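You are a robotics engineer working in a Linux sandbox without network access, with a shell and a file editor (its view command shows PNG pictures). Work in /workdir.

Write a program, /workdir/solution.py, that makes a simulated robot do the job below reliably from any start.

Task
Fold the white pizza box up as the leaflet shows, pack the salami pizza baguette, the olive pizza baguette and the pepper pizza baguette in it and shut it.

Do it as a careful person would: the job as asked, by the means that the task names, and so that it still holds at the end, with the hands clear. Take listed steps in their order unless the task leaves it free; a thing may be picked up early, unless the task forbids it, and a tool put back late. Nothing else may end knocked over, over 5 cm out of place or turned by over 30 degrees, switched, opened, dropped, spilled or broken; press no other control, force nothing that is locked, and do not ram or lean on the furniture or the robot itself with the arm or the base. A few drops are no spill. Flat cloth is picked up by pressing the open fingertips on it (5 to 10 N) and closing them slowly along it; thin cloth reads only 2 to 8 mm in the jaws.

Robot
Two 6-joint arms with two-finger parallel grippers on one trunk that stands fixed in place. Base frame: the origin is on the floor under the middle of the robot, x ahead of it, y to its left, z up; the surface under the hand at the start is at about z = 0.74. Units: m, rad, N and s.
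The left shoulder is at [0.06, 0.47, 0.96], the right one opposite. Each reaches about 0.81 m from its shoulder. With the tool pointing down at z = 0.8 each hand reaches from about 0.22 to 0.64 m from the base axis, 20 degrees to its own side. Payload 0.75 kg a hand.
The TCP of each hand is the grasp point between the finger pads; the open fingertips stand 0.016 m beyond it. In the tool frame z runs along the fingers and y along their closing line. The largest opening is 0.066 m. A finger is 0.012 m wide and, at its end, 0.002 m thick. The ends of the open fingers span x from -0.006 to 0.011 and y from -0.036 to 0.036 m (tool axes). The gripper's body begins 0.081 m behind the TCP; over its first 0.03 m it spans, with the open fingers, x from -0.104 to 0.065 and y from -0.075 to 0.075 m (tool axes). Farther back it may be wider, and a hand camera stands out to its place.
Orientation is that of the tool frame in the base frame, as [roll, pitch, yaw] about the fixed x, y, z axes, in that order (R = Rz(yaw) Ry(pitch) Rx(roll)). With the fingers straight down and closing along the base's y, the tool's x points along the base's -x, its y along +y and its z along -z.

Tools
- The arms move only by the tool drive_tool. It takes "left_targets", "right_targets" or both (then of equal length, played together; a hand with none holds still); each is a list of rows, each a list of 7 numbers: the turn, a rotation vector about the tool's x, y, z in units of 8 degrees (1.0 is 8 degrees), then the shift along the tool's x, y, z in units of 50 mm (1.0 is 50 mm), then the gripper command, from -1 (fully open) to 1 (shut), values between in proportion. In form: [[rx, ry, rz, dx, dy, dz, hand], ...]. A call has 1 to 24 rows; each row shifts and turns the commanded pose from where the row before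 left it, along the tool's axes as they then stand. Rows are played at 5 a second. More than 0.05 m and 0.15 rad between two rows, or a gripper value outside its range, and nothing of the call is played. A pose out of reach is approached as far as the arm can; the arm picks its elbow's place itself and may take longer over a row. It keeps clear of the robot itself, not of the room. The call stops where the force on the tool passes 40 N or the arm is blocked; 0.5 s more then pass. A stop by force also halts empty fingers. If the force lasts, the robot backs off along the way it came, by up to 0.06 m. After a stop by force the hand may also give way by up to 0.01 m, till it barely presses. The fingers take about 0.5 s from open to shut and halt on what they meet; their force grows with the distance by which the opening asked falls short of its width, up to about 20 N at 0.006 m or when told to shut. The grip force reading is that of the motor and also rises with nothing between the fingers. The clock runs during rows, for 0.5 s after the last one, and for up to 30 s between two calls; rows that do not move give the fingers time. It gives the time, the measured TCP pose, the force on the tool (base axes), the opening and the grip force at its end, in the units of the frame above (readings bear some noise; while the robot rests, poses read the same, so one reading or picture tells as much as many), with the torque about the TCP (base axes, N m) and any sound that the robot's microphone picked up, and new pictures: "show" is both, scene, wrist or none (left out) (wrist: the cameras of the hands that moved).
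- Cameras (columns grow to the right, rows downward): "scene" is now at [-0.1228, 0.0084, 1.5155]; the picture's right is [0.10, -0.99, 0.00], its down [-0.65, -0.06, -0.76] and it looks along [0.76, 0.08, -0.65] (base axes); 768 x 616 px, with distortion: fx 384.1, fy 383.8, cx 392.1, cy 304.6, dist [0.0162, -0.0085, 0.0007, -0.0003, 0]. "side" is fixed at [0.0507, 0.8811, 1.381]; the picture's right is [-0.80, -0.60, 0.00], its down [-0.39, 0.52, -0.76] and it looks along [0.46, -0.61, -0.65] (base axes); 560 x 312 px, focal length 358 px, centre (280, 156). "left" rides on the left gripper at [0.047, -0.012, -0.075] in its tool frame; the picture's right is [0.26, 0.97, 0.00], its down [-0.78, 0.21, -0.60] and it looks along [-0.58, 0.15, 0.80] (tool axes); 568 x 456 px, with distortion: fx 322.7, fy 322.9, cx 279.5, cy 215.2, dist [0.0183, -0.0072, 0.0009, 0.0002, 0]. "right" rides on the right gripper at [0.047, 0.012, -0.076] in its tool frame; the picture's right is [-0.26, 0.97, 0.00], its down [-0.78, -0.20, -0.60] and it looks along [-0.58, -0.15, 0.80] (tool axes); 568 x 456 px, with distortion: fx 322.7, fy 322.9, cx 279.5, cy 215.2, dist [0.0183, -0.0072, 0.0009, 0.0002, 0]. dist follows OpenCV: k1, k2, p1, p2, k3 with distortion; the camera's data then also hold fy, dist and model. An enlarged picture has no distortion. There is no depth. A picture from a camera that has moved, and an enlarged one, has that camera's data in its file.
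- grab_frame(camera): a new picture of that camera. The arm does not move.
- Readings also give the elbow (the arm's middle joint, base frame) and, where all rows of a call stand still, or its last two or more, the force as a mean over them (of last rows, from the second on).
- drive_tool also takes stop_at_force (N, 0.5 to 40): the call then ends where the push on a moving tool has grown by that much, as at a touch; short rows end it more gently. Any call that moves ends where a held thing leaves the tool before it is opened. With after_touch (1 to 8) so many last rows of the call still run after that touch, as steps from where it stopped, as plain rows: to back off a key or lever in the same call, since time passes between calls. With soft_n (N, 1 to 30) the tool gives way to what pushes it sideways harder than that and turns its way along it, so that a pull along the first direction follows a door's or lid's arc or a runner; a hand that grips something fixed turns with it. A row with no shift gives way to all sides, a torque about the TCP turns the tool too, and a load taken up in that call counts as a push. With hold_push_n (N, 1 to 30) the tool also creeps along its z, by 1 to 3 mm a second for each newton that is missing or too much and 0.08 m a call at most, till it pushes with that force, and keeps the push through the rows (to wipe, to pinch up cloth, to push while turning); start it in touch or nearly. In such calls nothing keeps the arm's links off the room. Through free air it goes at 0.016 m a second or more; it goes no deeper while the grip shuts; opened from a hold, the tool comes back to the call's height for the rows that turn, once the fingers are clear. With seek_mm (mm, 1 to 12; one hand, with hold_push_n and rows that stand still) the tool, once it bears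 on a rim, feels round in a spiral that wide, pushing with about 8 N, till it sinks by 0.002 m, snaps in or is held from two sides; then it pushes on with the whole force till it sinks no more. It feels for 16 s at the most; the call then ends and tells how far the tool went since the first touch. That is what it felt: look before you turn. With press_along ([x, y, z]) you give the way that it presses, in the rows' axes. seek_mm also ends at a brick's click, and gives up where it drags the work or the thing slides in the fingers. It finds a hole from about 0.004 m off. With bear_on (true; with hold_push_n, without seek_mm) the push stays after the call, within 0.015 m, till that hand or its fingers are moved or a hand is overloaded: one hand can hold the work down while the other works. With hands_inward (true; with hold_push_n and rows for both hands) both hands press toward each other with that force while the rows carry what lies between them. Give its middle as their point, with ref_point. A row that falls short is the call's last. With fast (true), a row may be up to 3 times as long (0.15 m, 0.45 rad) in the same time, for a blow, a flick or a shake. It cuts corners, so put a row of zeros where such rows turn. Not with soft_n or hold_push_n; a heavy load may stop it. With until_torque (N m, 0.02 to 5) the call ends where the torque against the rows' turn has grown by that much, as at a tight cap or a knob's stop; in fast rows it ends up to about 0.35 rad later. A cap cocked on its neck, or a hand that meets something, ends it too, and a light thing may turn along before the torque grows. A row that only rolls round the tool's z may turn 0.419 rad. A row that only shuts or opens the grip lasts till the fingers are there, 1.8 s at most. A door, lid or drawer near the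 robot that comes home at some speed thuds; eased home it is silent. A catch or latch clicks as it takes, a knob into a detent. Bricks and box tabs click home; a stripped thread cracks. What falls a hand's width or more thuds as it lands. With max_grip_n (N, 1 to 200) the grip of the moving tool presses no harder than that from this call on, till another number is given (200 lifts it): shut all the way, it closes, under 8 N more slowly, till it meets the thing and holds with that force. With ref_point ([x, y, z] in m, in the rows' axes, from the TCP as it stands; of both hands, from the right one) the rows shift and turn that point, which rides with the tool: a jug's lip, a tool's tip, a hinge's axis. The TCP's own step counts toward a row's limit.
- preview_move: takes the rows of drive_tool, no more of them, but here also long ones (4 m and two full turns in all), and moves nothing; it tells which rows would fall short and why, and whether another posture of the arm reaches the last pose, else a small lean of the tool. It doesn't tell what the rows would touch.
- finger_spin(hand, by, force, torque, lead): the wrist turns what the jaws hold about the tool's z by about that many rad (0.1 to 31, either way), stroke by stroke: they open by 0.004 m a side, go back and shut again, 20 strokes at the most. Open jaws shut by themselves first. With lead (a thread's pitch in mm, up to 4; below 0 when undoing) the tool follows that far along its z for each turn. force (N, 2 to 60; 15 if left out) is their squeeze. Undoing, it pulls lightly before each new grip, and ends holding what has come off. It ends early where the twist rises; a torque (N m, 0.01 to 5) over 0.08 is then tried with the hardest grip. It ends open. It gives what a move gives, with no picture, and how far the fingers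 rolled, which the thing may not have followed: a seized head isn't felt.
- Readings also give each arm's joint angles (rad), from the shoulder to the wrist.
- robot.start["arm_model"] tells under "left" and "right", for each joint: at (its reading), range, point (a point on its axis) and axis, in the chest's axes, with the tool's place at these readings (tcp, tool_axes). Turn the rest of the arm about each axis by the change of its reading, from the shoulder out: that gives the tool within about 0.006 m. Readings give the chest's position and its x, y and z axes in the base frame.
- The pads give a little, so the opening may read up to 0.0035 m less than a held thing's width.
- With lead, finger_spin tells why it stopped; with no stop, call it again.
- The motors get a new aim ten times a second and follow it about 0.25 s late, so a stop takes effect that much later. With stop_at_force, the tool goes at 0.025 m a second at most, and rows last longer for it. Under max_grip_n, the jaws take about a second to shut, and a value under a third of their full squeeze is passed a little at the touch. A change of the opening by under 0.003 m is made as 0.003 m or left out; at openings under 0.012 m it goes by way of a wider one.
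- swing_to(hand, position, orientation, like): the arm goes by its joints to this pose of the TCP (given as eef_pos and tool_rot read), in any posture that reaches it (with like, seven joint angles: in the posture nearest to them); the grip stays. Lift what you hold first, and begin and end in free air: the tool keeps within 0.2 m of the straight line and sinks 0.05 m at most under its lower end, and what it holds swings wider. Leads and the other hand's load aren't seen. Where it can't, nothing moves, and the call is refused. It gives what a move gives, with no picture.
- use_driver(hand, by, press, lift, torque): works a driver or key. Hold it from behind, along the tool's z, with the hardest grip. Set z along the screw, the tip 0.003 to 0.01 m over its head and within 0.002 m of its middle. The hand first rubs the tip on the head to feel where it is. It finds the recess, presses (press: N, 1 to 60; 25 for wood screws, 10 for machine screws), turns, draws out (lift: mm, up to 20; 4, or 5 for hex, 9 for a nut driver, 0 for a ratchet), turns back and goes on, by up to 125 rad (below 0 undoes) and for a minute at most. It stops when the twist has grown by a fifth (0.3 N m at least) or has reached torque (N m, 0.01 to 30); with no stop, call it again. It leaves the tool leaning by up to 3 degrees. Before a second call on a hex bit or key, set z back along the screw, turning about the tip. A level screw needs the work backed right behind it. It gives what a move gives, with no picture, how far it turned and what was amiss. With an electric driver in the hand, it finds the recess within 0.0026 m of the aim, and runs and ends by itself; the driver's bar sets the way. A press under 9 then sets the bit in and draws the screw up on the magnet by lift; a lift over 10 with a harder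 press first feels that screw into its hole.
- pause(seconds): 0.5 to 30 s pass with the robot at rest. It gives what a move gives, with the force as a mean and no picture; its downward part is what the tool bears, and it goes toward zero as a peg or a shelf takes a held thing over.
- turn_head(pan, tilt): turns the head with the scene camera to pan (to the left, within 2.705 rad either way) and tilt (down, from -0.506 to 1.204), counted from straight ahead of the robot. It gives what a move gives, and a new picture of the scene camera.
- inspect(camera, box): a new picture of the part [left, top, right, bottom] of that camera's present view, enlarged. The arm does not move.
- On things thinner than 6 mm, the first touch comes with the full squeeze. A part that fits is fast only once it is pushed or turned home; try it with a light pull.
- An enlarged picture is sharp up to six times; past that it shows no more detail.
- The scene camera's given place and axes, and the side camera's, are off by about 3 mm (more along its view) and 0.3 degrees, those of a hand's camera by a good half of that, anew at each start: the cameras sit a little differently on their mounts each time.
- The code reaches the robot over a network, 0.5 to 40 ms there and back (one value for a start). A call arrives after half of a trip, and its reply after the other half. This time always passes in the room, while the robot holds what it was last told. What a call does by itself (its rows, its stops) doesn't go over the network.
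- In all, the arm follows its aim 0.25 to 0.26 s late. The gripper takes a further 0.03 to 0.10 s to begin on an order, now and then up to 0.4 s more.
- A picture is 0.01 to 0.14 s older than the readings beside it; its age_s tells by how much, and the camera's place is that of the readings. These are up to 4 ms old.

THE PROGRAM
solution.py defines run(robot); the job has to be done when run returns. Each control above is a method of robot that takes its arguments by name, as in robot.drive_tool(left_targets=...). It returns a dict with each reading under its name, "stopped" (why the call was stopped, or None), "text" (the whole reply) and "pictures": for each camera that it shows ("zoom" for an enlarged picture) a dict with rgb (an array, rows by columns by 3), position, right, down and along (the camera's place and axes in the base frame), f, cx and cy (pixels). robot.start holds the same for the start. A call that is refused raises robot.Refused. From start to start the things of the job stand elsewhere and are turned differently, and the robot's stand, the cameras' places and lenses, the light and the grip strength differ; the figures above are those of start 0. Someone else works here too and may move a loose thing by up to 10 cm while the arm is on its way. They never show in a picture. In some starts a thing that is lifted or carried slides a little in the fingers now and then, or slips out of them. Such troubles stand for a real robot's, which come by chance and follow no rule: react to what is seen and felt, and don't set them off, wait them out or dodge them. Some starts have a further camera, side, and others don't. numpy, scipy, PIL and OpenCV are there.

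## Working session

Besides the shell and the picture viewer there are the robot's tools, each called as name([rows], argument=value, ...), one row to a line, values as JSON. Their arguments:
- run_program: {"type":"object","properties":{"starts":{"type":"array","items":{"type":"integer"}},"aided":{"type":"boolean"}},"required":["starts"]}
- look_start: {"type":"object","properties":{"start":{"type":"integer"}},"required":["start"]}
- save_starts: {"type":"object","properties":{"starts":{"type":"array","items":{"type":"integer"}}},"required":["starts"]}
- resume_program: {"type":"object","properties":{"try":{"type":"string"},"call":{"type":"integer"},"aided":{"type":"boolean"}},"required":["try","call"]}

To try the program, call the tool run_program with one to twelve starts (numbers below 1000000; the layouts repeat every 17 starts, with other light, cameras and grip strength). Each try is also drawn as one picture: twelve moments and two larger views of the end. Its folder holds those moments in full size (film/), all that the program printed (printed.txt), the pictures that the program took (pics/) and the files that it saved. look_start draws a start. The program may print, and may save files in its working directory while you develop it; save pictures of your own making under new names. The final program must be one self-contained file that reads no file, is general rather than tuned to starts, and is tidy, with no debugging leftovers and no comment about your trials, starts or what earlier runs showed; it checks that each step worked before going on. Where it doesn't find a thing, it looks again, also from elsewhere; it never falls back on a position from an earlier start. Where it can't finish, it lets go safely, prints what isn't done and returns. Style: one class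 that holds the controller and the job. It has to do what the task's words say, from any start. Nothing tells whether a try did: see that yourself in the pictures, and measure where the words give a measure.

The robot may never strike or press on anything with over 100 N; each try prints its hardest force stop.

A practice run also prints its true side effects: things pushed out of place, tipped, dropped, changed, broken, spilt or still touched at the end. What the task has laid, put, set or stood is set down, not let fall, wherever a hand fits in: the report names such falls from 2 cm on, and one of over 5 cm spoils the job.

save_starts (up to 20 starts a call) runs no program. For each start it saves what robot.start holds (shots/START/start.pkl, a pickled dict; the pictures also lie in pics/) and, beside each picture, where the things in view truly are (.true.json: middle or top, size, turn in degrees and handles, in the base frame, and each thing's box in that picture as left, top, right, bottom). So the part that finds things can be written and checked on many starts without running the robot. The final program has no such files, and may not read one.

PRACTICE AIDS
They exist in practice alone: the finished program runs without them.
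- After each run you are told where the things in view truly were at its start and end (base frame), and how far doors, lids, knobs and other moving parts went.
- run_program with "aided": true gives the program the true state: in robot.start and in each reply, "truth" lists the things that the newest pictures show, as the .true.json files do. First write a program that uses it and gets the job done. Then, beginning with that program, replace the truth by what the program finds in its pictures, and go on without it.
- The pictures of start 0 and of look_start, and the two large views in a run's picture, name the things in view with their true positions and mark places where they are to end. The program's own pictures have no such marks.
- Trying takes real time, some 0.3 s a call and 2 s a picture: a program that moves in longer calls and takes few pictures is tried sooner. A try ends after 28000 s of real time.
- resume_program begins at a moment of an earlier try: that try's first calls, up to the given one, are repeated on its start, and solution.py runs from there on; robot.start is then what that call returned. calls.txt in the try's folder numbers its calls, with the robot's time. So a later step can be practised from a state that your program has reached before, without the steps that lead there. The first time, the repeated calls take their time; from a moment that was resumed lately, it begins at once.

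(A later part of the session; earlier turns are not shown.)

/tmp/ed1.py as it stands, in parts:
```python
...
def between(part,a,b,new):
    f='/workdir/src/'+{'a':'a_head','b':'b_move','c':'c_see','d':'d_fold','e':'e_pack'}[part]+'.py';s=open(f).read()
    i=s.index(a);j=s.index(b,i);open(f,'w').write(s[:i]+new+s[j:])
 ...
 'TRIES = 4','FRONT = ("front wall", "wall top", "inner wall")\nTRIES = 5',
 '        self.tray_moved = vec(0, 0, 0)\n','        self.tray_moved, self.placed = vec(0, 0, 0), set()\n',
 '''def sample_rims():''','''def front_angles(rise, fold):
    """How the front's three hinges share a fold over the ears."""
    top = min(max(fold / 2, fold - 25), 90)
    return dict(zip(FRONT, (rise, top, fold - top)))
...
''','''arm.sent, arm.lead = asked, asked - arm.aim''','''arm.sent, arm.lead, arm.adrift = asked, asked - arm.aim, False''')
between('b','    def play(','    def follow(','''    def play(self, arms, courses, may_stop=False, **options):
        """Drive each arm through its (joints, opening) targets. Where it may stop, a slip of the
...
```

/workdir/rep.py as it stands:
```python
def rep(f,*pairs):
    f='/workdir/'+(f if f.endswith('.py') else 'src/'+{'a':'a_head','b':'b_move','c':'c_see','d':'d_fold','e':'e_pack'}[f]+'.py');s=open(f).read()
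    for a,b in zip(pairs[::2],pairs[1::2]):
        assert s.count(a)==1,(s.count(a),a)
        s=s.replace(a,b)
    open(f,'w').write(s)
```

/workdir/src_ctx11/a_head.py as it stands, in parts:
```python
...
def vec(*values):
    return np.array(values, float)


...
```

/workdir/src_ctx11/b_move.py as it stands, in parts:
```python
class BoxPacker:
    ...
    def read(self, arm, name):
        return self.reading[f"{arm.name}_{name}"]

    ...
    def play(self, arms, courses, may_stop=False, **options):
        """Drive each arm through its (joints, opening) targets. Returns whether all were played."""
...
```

```bash
cd /workdir && python3 - <<'E'
s=open('/tmp/ed1.py').read()
a=" '        self.tray_moved = vec(0, 0, 0)\\n','        self.tray_moved, self.placed = vec(0, 0, 0), set()\\n',\n"
assert a in s
s=s.replace(a,'')
s=s.replace("between('b','    def play(',","rep('b','        self.tray_moved = vec(0, 0, 0)\\n','        self.tray_moved, self.placed = vec(0, 0, 0), set()\\n')\nbetween('b','    def play(',")
open('/tmp/ed1.py','w').write(s)
E
cp wrap.py wrap_ctx11.py; cp dry2.py dry2_ctx11.py; python3 /tmp/ed1.py && ./mk.sh && cat src/a_head.py src/b_move.py
```

```text
"""Fold a pizza box as its leaflet shows, pack three baguettes in it and shut it.

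One filter holds the box's place, its hinge angles and the errors of the cameras and the arms.
It is fed by fitting the card's edges to pictures. Every step is planned in the box's frame,
checked by a new look and repeated if it has missed.

Box frame: the origin is under the middle of the bottom, X points away from the robot, Y toward
the lid and Z up. A hand pose is (point between the fingertips, orientation, opening) in it.
Lengths are in metres. Angles are in degrees, except for joints and inside the filter.
"""
import re
from contextlib import suppress
from functools import partial
from itertools import product
from types import SimpleNamespace

import cv2
import numpy as np
from scipy.ndimage import gaussian_filter1d, map_coordinates
from scipy.spatial import cKDTree
from scipy.spatial.transform import Rotation


def vec(*values):
    return np.array(values, float)


def unit(v):
    return v / (np.linalg.norm(v, axis=-1, keepdims=True) + 1e-12)


def sind(angle):
    return np.sin(np.radians(angle))


def cosd(angle):
    return np.cos(np.radians(angle))


def heading(v):
    return np.degrees(np.arctan2(v[1], v[0]))


def rotmat(v):
    return cv2.Rodrigues(np.asarray(v, float))[0]


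def rotvec(matrix):
    return Rotation.from_matrix(matrix).as_rotvec()


def Rx(angle):
    return rotmat((np.radians(angle), 0, 0))


def Ry(angle):
    return rotmat((0, np.radians(angle), 0))


def Rz(angle):
    return rotmat((0, 0, np.radians(angle)))


def steps(first, last, size):
    """Even steps of at most this size, without the first value and with the last."""
    return np.linspace(first, last, int(np.ceil(abs(last - first) / size)) + 1)[1:]


def block(*spans, spacing=0.014):
    """Points on the faces of a cuboid."""
    axes = [np.r_[low, steps(low, high, spacing)] for low, high in spans]
    return np.array([p for p in product(*axes) if any(v in span for v, span in zip(p, spans))])


def mirrored(outline):
    return [(-x, y) for x, y in outline[::-1]]


def symmetric(*half):
    return list(half) + mirrored(half)


# The arms.
SHOULDER = {"left": vec(0.06, 0.47, 0.96), "right": vec(0.06, -0.47, 0.96)}
SENSE = {"left": -1, "right": 1}
UPPER_ARM, UPPER_ARM_BEND, FOREARM, HAND = 0.30585, 0.1958, 0.300, 0.1997
TOOL_AXES = np.array([[0, 0, 1], [0, 1, 0], [-1, 0, 0]], float)
JOINT_RANGE = np.radians([[-170, -100, 14, -172, 6, -172], [170, 69, 170, 172, 124, 172]])
JOINT_GRACE = np.outer((-1, 1), np.radians([0, 1, 0, 0, 2, 12]))
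JOINT_EASE = np.radians([[-170, -90, 34, -170, 21, -170], [170, 65.5, 165, 170, 120, 170]])
PARKED = np.radians([-28, -14, 104, 0, 90, 0])
OPEN = 0.066
TIP = vec(0.002, 0, 0.016)
DOWN = np.diag([-1.0, 1, -1])
JAWS_X, JAWS_X_FLIPPED = Rz(-90) @ DOWN, Rz(90) @ DOWN
LEVEL = Ry(-90) @ JAWS_X
FINGER = block((-0.008, 0.008), (0, 0.02), (-0.09, -0.04))
FINGER = np.vstack([FINGER, block((-0.006, 0.006), (0, 0.004), (-0.028, 0))])
HAND_BODY = {name: np.vstack([
    block((-0.035, 0.035), (-0.075, 0.075), (-0.111, -0.081)),
    block((-0.032, 0.032), (-0.03, 0.03), (-0.22, -0.111)),
    block((-0.104, -0.06), (-0.022, 0.022), (-0.125, -0.085)),
    block((-0.07, -0.03), (-0.015, 0.015), (-0.15, -0.115)),
    block((0.035, 0.065), (sense * 0.012 - 0.013, sense * 0.012 + 0.013), (-0.095, -0.068)),
]) - TIP for name, sense in SENSE.items()}
JOINT_STRIDE = np.radians([4, 4, 6, 8, 7, 8])

# The room: the middle of the arms' workspace, and heights over the table.
WORKSPACE = vec(0.48, 0.2, 0.74, 0)
PLATFORM_FRONT, PLATFORM_HEIGHT, CLUTTER_HEIGHT = 0.16, 0.093, 0.12

# The food. A shape is half its length, half its width and its corners' radius.
SAUCE, SAUCE_HEIGHT, TRAY, TRAY_FLOOR = (0.069, 0.021, 0.018), 0.02, (0.125, 0.1, 0.01), 0.004
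SLOTS = {"salami": 0.055, "olive": -0.018, "pepper": -0.056}
LIFT, HOLD_DOWN = 0.08, vec(0, 0, -0.003)


def arm_frames(name, q):
    """The fingertip point, the tool's axes, and the axis and origin of each joint."""
    sense, q = SENSE[name], np.degrees(q)
    turret = Rz(sense * q[0])
    elbow = SHOULDER[name] + UPPER_ARM * (turret @ Ry(q[1] + np.degrees(UPPER_ARM_BEND) - 90))[:, 0]
    forearm = turret @ Ry(q[1] + q[2] - 90)
    wrist = elbow + FOREARM * forearm[:, 0]
    rolled = forearm @ Rx(sense * q[3])
    tool = rolled @ Ry(q[4]) @ Rx(sense * q[5]) @ TOOL_AXES
    axes = [vec(0, 0, sense), turret[:, 1], turret[:, 1],
            sense * forearm[:, 0], rolled[:, 1], sense * tool[:, 2]]
    origins = [SHOULDER[name]] * 2 + [elbow] + [wrist] * 3
    return wrist + tool @ (TIP + (0, 0, HAND)), tool, np.array(axes), np.array(origins)


def arm_joints(name, point, tool):
    """The joint angles for a fingertip point and the tool's axes; a straight arm if too far."""
    sense = SENSE[name]
    wrist = point - tool @ (TIP + (0, 0, HAND)) - SHOULDER[name]
    span = min(np.linalg.norm(wrist), UPPER_ARM + FOREARM - 1e-6)
    rise = np.arctan2(wrist[2], np.hypot(*wrist[:2]))
    upper = rise + np.arccos((UPPER_ARM**2 + span**2 - FOREARM**2) / (2 * UPPER_ARM * span))
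    fore = rise - np.arccos((FOREARM**2 + span**2 - UPPER_ARM**2) / (2 * FOREARM * span))
    m = (Rz(heading(wrist)) @ rotmat((0, -fore, 0))).T @ tool @ TOOL_AXES.T
    return vec(sense * np.radians(heading(wrist)), np.pi / 2 - upper - UPPER_ARM_BEND,
               upper - fore + UPPER_ARM_BEND, sense * np.arctan2(m[1, 0], -m[2, 0]),
               np.arccos(np.clip(m[0, 0], -1, 1)), sense * np.arctan2(m[0, 1], m[0, 2]))


def within(q, limits):
    return bool(((q >= limits[0]) & (q <= limits[1])).all())


def by_finger(side, point, tool, opening, back=0.0):
    """The pose that puts one finger's inner face at a point, this far back from its end."""
    return point - tool @ vec(0, side * opening / 2, -back), tool, opening


def moved(pose, offset):
    return (pose[0] + offset, *pose[1:])


def joint_lag(q, way):
    """How far the soft joints stay behind their aim, by weight and by friction."""
    out = UPPER_ARM * np.sin(q[1] + UPPER_ARM_BEND) + FOREARM * np.sin(q[1] + q[2]) - 0.42
    weight = vec(0, -1.2 - 2.5 * out, -0.5 - 0.5 * out, 0, 0.05, 0)
    return np.radians(weight + way * vec(0.15, 1.05 + 2.2 * out, 0.48, 0.2, 0.25, 0.15))


# The blank, drawn flat. Each panel has a parent, a point on its hinge, its axis and an outline.
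CARD, WALL = 0.003, 0.0495
SIDE = [(0.1065, -0.1045), (0.156, -0.1045), (0.156, 0.1045), (0.1065, 0.1045)]
FRONT_EAR = [(0.11, -0.164), (0.1445, -0.164), (0.1545, -0.1445), (0.1545, -0.1033), (0.11, -0.1033)]
BACK_EAR = [(0.11, 0.1033), (0.1545, 0.1033), (0.1545, 0.14), (0.1445, 0.1595), (0.11, 0.1595)]
WING = [(0.1015, 0.1625), (0.11, 0.164), (0.121, 0.172), (0.131, 0.184), (0.1433, 0.206),
        (0.1433, 0.3365), (0.1015, 0.352)]
PANELS = {
    "bottom": (None, None, None, symmetric((0.1065, -0.1065), (0.1065, 0.1065))),
    "near side": ("bottom", (-0.1065, 0), (0, 1), mirrored(SIDE)),
    "far side": ("bottom", (0.1065, 0), (0, -1), SIDE),
    "near back ear": ("near side", (0, 0.1033), (1, 0), mirrored(BACK_EAR)),
    "far back ear": ("far side", (0, 0.1033), (1, 0), BACK_EAR),
    "near front ear": ("near side", (0, -0.1033), (-1, 0), mirrored(FRONT_EAR)),
    "far front ear": ("far side", (0, -0.1033), (-1, 0), FRONT_EAR),
    "front wall": ("bottom", (0, -0.1065), (-1, 0), symmetric((0.108, -0.1567), (0.108, -0.1065))),
    "wall top": ("front wall", (0, -0.1557), (-1, 0), symmetric((0.1035, -0.1626), (0.1035, -0.1557))),
    "inner wall": ("wall top", (0, -0.1626), (-1, 0), symmetric(
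        (0.043, -0.2105), (0.045, -0.2135), (0.077, -0.2135), (0.079, -0.2105), (0.101, -0.2105),
        (0.1035, -0.1626))),
    "back wall": ("bottom", (0, 0.1065), (1, 0), symmetric((0.107, 0.1065), (0.107, 0.1559))),
    "lid": ("back wall", (0, 0.1559), (1, 0), symmetric((0.103, 0.1559), (0.103, 0.359))),
    "near wing": ("lid", (-0.1015, 0), (0, 1), mirrored(WING)),
    "far wing": ("lid", (0.1015, 0), (0, -1), WING),
    "flap": ("lid", (0, 0.3575), (1, 0), symmetric((0.0965, 0.3575), (0.086, 0.3995))),
}
NAMES = list(PANELS)
SIDES = {"far": 1, "near": -1}
ROLL = {"far": (0, 52), "near": (-13, 44)}
FRONT = ("front wall", "wall top", "inner wall")
TRIES = 5


def draw_blank():
    """A map of the flat blank, one cell a millimetre, that holds the number of each panel."""
    cells = np.full((700, 400), -1, np.int16)
    for number, (*_, outline) in enumerate(PANELS.values()):
        corners = np.round((np.array(outline) + (0.2, 0.25)) * 16000).astype(np.int32)
        cv2.fillPoly(cells, [corners], number, shift=4)
    return cells


BLANK = draw_blank()


def panel_at(points):
    cell = np.clip((points[..., :2] + (0.2005, 0.2505)) * 1000, 0, (399, 699)).astype(int)
    return BLANK[cell[..., 1], cell[..., 0]]


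def front_angles(rise, fold):
    """How the front's three hinges share a fold over the ears."""
    top = min(max(fold / 2, fold - 25), 90)
    return dict(zip(FRONT, (rise, top, fold - top)))


def sample_rims():
    """Points along every panel's outline: place, outward way, panel, and whether it is cut."""
    rows = []
    for number, (*_, outline) in enumerate(PANELS.values()):
        for a, b in zip(np.array(outline), np.roll(outline, -1, 0)):
            count, along = int(np.linalg.norm(b - a) / 0.006), unit(b - a)
            rows += [(*(a + (b - a) * (k + 0.5) / count), 0, along[1], -along[0], 0, number)
                     for k in range(count)]
    rows = np.array(rows)
    point, out = rows[:, :3], rows[:, 3:6]
    return point, out, rows[:, 6].astype(int), panel_at(point + 0.0015 * out) < 0


def carried_by(hinge):
    """The panels that turn with this one."""
    return [hinge] + [n for child in NAMES if PANELS[child][0] == hinge for n in carried_by(child)]


def panel_frames(angles):
    """For hinge angles by name: how each panel is turned and shifted from the flat drawing."""
    frames = {"bottom": (np.eye(3), vec(0, 0, CARD / 2))}
    for name, (parent, pivot, axis, _) in list(PANELS.items())[1:]:
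        turn, shift = frames[parent]
        turned = turn @ rotmat(vec(*axis, 0) * np.radians(angles[name]))
        frames[name] = turned, shift + (turn - turned) @ vec(*pivot, 0)
    return frames


RIM_POINT, RIM_OUT, RIM_PANEL, RIM_CUT = sample_rims()
FACE_POINT = np.array(list(product(np.arange(-0.15, 0.16, 0.012), np.arange(-0.21, 0.4, 0.012), [0])))
FACE_POINT = FACE_POINT[panel_at(FACE_POINT) >= 0]
CARD_POINT, CARD_PANEL = np.vstack([FACE_POINT, RIM_POINT]), np.r_[panel_at(FACE_POINT), RIM_PANEL]
CARRIES = np.array([[name in carried_by(hinge) for hinge in NAMES[1:]] for name in NAMES])

# The filter's state. JITTER is the error of one picture alone, and BOX is x, y, z and yaw. An arm
# has six joint offsets, a shift of its base, and the shift and the turn of its camera's mount.
JITTER, HEAD, BOX, ANGLES = np.arange(6), np.arange(6, 12), np.arange(12, 16), np.arange(16, 30)
ARM = {"left": np.arange(30, 45), "right": np.arange(45, 60)}
HINGE = dict(zip(NAMES[1:], ANGLES))
ARM_DOUBT = np.r_[np.radians([1.3, 0.6, 0.6, 4, 2, 2.2]), 0.008, 0.004, 0.003, [0.0018] * 3, [0.002] * 3]
FIRST_DOUBT = np.r_[[1] * 6, 0.002, 0.002, 0.004, [0.004] * 3, 1, 1, 0.001, 1, [0.002] * 14,
                    ARM_DOUBT, ARM_DOUBT]


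def project(picture, camera, points):
    """The pixels of points, for a camera given as its place and axes."""
    seen = (points - camera[0]) @ camera[1]
    depth = np.maximum(seen[..., 2], 1e-3)
    x, y = seen[..., 0] / depth, seen[..., 1] / depth
    if picture.get("dist") is not None:
        k1, k2, p1, p2, k3 = picture["dist"]
        r = np.minimum(x * x + y * y, 2)
        gain = 1 + r * (k1 + r * (k2 + r * k3))
        x, y = (x * gain + 2 * p1 * x * y + p2 * (r + 2 * x * x),
                y * gain + 2 * p2 * x * y + p1 * (r + 2 * y * y))
    return np.stack([picture["cx"] + picture["f"] * x,
                     picture["cy"] + picture.get("fy", picture["f"]) * y], -1)


def sample(image, pixels, outside=0.0):
    return map_coordinates(image, [pixels[..., 1], pixels[..., 0]], order=1, cval=outside)


def disc(radius):
    return cv2.getStructuringElement(cv2.MORPH_ELLIPSE, (2 * int(radius) + 1,) * 2)


def outside(points, shape):
    """How far points lie outside a rounded rectangle; below 0 inside."""
    past = np.abs(points) - shape[:2] + shape[2]
    return np.linalg.norm(np.maximum(past, 0), axis=-1) + np.minimum(past.max(-1), 0) - shape[2]


class BoxPacker:
    """The controller and the job. A step that misses raises RuntimeError and is tried anew."""

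    def __init__(self, robot):
        self.robot, self.reading, self.heard = robot, robot.start, ""
        self.state = np.zeros(len(FIRST_DOUBT))
        self.state[BOX] = WORKSPACE
        self.doubt = np.diag(FIRST_DOUBT**2)
        self.unseen, self.resting = set(), np.zeros(len(HINGE))
        self.random = np.random.default_rng(0)
        self.edge, self.free = 0.25, (1.0, -1.0)
        self.tray = None
        self.tray_moved, self.placed = vec(0, 0, 0), set()
        self.scene, self.surveyed = robot.start["pictures"]["scene"], False
        self.left, self.right = self.arms = [SimpleNamespace(name=name) for name in SHOULDER]
        for arm in self.arms:
            self.take_over(arm)
            arm.opening, arm.adrift = OPEN, True

    # ---- Driving the arms ----

    def call(self, control, **arguments):
        try:
            reply = getattr(self.robot, control)(**arguments)
        except self.robot.Refused as refusal:
            for arm in self.arms:
                arm.adrift = True
            raise RuntimeError(f"{control} was refused: {refusal}") from refusal
        if "left_eef_pos" in reply:
            self.reading = reply
        self.heard += "".join(line for line in reply["text"].split("\n") if "heard" in line)
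        return reply

    def wait(self, seconds):
        for _ in range(seconds // 10):
            self.call("pause", seconds=10)

    def read(self, arm, name):
        return self.reading[f"{arm.name}_{name}"]

    def width(self, arm):
        return self.read(arm, "grip_width")

    def joints(self, arm):
        tool = Rotation.from_euler("xyz", self.read(arm, "tool_rot")).as_matrix()
        return arm_joints(arm.name, self.read(arm, "eef_pos") + tool @ TIP, tool)

    def take_over(self, arm):
        """Go on from the measured pose, which is the commanded one after a stop."""
        arm.aim = arm.farthest = self.joints(arm)
        arm.way, arm.trim = np.zeros((2, 6))
        arm.lead = joint_lag(arm.aim, 0)
        arm.sent = arm.aim + arm.lead

    def regain(self, arm):
        """Make the commanded pose known again after the arm has given way by itself."""
        if arm.adrift:
            asked = self.joints(arm)
            self.call("swing_to", hand=arm.name, position=list(self.read(arm, "eef_pos")),
                      orientation=list(self.read(arm, "tool_rot")),
                      like=list(self.read(arm, "joint angles")))
            self.take_over(arm)
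            arm.sent, arm.lead, arm.adrift = asked, asked - arm.aim, False

    def hand(self, arm, q=None):
        """The pose at which the arm is aimed, or the one that it has at these joint readings."""
        errors = self.state[ARM[arm.name]]
        point, tool = arm_frames(arm.name, (arm.aim if q is None else q) + errors[:6])[:2]
        return self.to_box(point + errors[6:9]), self.box_frame()[1].T @ tool, arm.opening

    def solve(self, arm, point, tool):
        errors = self.state[ARM[arm.name]]
        point, tool = self.to_room(point) - errors[6:9], self.box_frame()[1] @ tool
        return arm_joints(arm.name, point, tool) - errors[:6]

    def reaches(self, arm, point, tool):
        return within(self.solve(arm, point, tool)[1:3], JOINT_EASE[:, 1:3])

    def leaning(self, arm, point, tool):
        """The tool's axes, leaned toward the shoulder as far as the reach asks."""
        away = point - self.to_box(SHOULDER[arm.name])
        tools = [rotmat(unit(vec(away[1], -away[0], 0)) * np.radians(angle)) @ tool for angle in range(55)]
        return next((tool for tool in tools if self.reaches(arm, point, tool)), tools[-1])

    def facing(self, arm, point, least):
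        """The axes of a tool with level fingertips that leans toward its side, easy on the joints."""
        away = heading(point - self.to_box(SHOULDER[arm.name]))
        tools = (Rz(away + SENSE[arm.name] * turn) @ Ry(-lean) @ DOWN
                 for lean in range(least, 55) for turn in range(0, 50, 3))
        easy = (tool for tool in tools if within(self.solve(arm, point, tool), JOINT_EASE))
        return next(easy, Rz(away) @ Ry(-55) @ DOWN)

    def backed(self, arm, pose, distance):
        """A pose drawn back along its fingers by this distance, or as far as the arm reaches."""
        poses = (moved(pose, -back * pose[1][:, 2]) for back in np.linspace(distance, 0, 12))
        return next((p for p in poses if within(self.solve(arm, *p[:2]), JOINT_RANGE)), pose)

    def rows_to(self, arm, q, opening, leading):
        """The rows that bring the arm to these joint angles, led by what the joints will lag."""
        q = np.clip(q, *JOINT_RANGE)
        change = q - arm.farthest
        if leading:
            turned = (change * arm.way <= 0) & (np.abs(change) > 0.001)
            arm.way = np.where(turned, np.sign(change), arm.way)
            arm.lead = joint_lag(q, arm.way) + arm.trim
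        arm.farthest = np.where((change * arm.way > 0) | (not leading), q, arm.farthest)
        (start, first), (end, last) = (arm_frames(arm.name, x)[:2] for x in (arm.sent, q + arm.lead))
        shift, turn = end - start - (last - first) @ TIP, rotvec(first.T @ last)
        count = int(max(np.linalg.norm(shift) / 0.049, np.linalg.norm(turn) / 0.148)) + 1
        arm.aim, arm.sent, arm.opening = q, q + arm.lead, opening
        return [np.r_[turn / count / np.radians(8), shift @ first @ rotmat(turn * k / count) / count / 0.05,
                      np.clip(1 - 2 * opening / OPEN, -1, 1)].tolist() for k in range(count)]

    def play(self, arms, courses, may_stop=False, **options):
        """Drive each arm through its (joints, opening) targets. Where it may stop, a slip of the
        card is passed over and any other stop ends the move."""
        for arm, course in zip(arms, courses):
            for (q, _), (before, _) in zip(course, [(arm.aim, 0), *course]):
                q[5] = np.unwrap([before[5], q[5]])[1]
                if not within(q, JOINT_RANGE + JOINT_GRACE):
                    raise RuntimeError(f"the {arm.name} arm doesn't reach")
        pressing = "hold_push_n" in options
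        if pressing:
            options["press_along"] = (-arm_frames(arms[0].name, arms[0].sent)[1][2]).tolist()
            arms[0].adrift = True
        rows, passed = [], []
        for number, targets in enumerate(zip(*courses), 1):
            new = [self.rows_to(arm, *target, not pressing) for arm, target in zip(arms, targets)]
            count = max(map(len, new))
            rows += zip(*(part + [[0.0] * 6 + part[-1][6:]] * (count - len(part)) for part in new))
            passed += [number] * count
        for first in range(0, len(rows), 24):
            parts = zip(arms, zip(*rows[first:first + 24]))
            targets = {f"{arm.name}_targets": list(part) for arm, part in parts}
            reply = self.call("drive_tool", **targets, **options)
            if reply["stopped"] or "out of reach" in reply["text"]:
                self.left.adrift = self.right.adrift = True
                for arm in arms:
                    self.take_over(arm)
                if not may_stop:
                    raise RuntimeError(f"the arm was stopped: {reply['stopped'] or 'out of reach'}")
                slip = re.search(r"row (\d+).*left the tool", reply["stopped"] or "")
                if slip:
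                    done = passed[first + int(slip[1]) - 1]
                    self.play(arms, [course[done:] for course in courses], may_stop, **options)
                return

    def follow(self, arm, poses, stride=0.025, **options):
        """Move the hand through these poses on straight ways."""
        course = []
        for start, end in zip([self.hand(arm)] + poses, poses):
            shift, turn = end[0] - start[0], rotvec(start[1].T @ end[1])
            count = max(1, np.linalg.norm(shift) / stride, np.linalg.norm(turn) / 0.096)
            course += [(self.solve(arm, start[0] + share * shift, start[1] @ rotmat(share * turn)),
                        start[2] + share * (end[2] - start[2])) for share in steps(0, 1, 1 / count)]
        self.play([arm], [course], **options)

    def shift(self, arm, offset, **options):
        self.follow(arm, [moved(self.hand(arm), offset)], **options)

    def set_jaws(self, arm, openings, **options):
        self.play([arm], [[(arm.aim, opening) for opening in openings]], **options)

    def arrive(self, arm, pose):
        """Glide to a pose through free air, and trim the joints until the readings agree."""
        start = self.hand(arm)[0]
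        self.follow(arm, [moved(pose, share * 0.015 * unit(start - pose[0])) for share in (1, 0.4, 0.12, 0)
                          if share * 0.015 <= np.linalg.norm(start - pose[0])])
        for _ in range(3):
            point, tool, _ = self.hand(arm, self.joints(arm))
            if np.linalg.norm(point - pose[0]) < 0.0015 and np.linalg.norm(rotvec(tool.T @ pose[1])) < 0.01:
                break
            miss = arm.aim - self.joints(arm)
            miss[np.abs(miss) < 0.0012] = 0
            friction = joint_lag(arm.aim, 1) - joint_lag(arm.aim, 0)
            change = np.where(miss * arm.way < 0, -0.3 * np.sign(miss) * friction, 0.9 * miss)
            arm.trim = np.clip(arm.trim + change, -0.025, 0.025)
            arm.way, arm.farthest = np.where(miss != 0, np.sign(miss), arm.way), arm.aim
            self.set_jaws(arm, [arm.opening])

    def press_down(self, arm, force, **options):
        self.set_jaws(arm, [arm.opening] * 10, hold_push_n=force, **options)

    def drag(self, arm, offset, force):
        """Slide what lies under the fingertips, make up for what the arm trails, and lift off."""
        self.press_down(arm, force)
        goal = self.hand(arm, self.joints(arm))[0] + offset @ self.box_frame()[1]
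        for _ in range(3):
            miss = (goal - self.hand(arm, self.joints(arm))[0]) * (1, 1, 0)
            if np.linalg.norm(miss) > 0.002:
                self.shift(arm, miss, stride=0.007, hold_push_n=force)
        self.lift_off(arm)

    def lift_off(self, arm):
        self.regain(arm)
        self.shift(arm, (0, 0, 0.06))

    def carry(self, place, arms, poses, shares=None, **options):
        """Slide the box to a place (x, y). Each hand has one pose, or one for each share of the way."""
        start = self.state[BOX].copy()
        change = vec(*place, start[2], 0) - start
        if shares is None:
            shares = steps(0, 1, 0.008 / max(0.016, np.hypot(*change[:2]), 0.23 * abs(change[3])))
        courses = [[] for _ in arms]
        for number, share in enumerate(shares):
            self.state[BOX] = start + share * change
            for arm, course, pose in zip(arms, courses, poses):
                point, tool, opening = pose[number] if isinstance(pose, list) else pose
                course.append((self.solve(arm, point, tool), opening))
        self.state[BOX] = start
        self.play(arms, courses, **options)
        self.state[BOX] = start + change

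    def body(self, arm, q, opening):
        """Points on the fingers, the hand and the forearm."""
        errors = self.state[ARM[arm.name]]
        point, tool, _, origins = arm_frames(arm.name, q + errors[:6])
        finger = FINGER + (0, opening / 2, 0)
        hand = point + np.vstack([finger, finger * (1, -1, 1), HAND_BODY[arm.name]]) @ tool.T
        forearm = np.linspace(origins[2], origins[3], 16)[:, None] + 0.032 * np.vstack([np.eye(3), -np.eye(3)])
        return np.vstack([hand, forearm.reshape(-1, 3)]) + errors[6:9]

    def room_gap(self, points):
        """How far points stay from the platform, the table, the tray and the things beside them."""
        x, y, z = (points - (0, 0, self.state[BOX[2]])).T
        (right, left), front = self.free, self.edge - x
        solids = [(x - PLATFORM_FRONT, z - PLATFORM_HEIGHT), (front, z), (front, z - 0.025, y - right),
                  (front, z - CLUTTER_HEIGHT, np.minimum(y - right + 0.25, left - 0.01 - y))]
        return min(np.max(gaps, 0).min() for gaps in solids)

    def gaps(self, arm, targets):
        """How far the arm stays from everything else at each of these (joints, opening) targets."""
        other = self.left if arm is self.right else self.right
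        near = cKDTree(np.vstack([self.card_points(), self.body(other, other.aim, other.opening)]))
        bodies = (self.body(arm, *target) for target in targets)
        return np.array([min(near.query(body, distance_upper_bound=0.05)[0].min(), self.room_gap(body))
                         for body in bodies])

    def travel(self, arm, goal, opening, least=0.008):
        """Take the arm to these joint angles by the clearest of several routes."""
        self.regain(arm)
        arm.trim, routes = np.zeros(6), [[goal]]
        for lift in np.radians([6, 14, 26, 40]):
            up = vec(0, -lift, 0, 0, 0, 0)
            routes += [[arm.aim + up, goal + up, goal], [arm.aim + up, PARKED, goal + up, goal]]
        best = np.inf
        for route in routes:
            joints = [a + share * (b - a) for a, b in zip([arm.aim] + route, route)
                      for share in steps(0, 1, 1 / max(1, np.linalg.norm((b - a) / JOINT_STRIDE)))]
            if 0.1 * len(joints) < best and all(within(q, JOINT_RANGE) for q in joints):
                course = list(zip(joints, np.linspace(arm.opening, opening, len(joints) + 1)[1:]))
                gaps = self.gaps(arm, course)
                cost = 0.1 * len(course) + (np.maximum(0.045 - gaps, 0)**2).sum() / 0.012**2
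                if cost < best and gaps[2:-2].min(initial=1) > least:
                    best, chosen = cost, course
        if best == np.inf:
            raise RuntimeError(f"the {arm.name} arm finds no free way")
        self.play([arm], [chosen])

    def park(self, arm):
        if np.abs(arm.aim - PARKED).max() > 0.1:
            self.travel(arm, PARKED, max(arm.opening, 0.03), least=0)

    def approach(self, arm, pose, hover=None):
        """Travel to a pose near the card, look from there, and glide in if the box still stands."""
        hover = hover or self.backed(arm, pose, 0.055)
        self.travel(arm, self.solve(arm, *hover[:2]), hover[2])
        before = self.to_room(pose[0])
        self.look(arm)
        if np.linalg.norm(self.to_room(pose[0]) - before) > 0.02:
            raise RuntimeError("the box has moved")
        self.follow(arm, [hover])
        self.arrive(arm, pose)

    def check_place(self, arm, slack, trouble):
        if np.linalg.norm(self.hand(arm, self.joints(arm))[0] - self.hand(arm)[0]) > slack:
            raise RuntimeError(trouble)

    def holds(self, arm):
        return 0.0009 < self.width(arm) < 0.007

    def check_pinch(self, arm):
        if not self.holds(arm):
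            raise RuntimeError(f"the {arm.name} hand doesn't hold the card")

    def let_go(self, arm, opening=0.026, back=0.06):
        self.set_jaws(arm, [opening] * 3, max_grip_n=200)
        self.follow(arm, [self.backed(arm, self.hand(arm), back)])

    def clear_view(self, arm, angles):
        """Park an arm and see where the hinges stand that it has moved."""
        self.expect(angles)
        self.park(arm)
        self.look()
```

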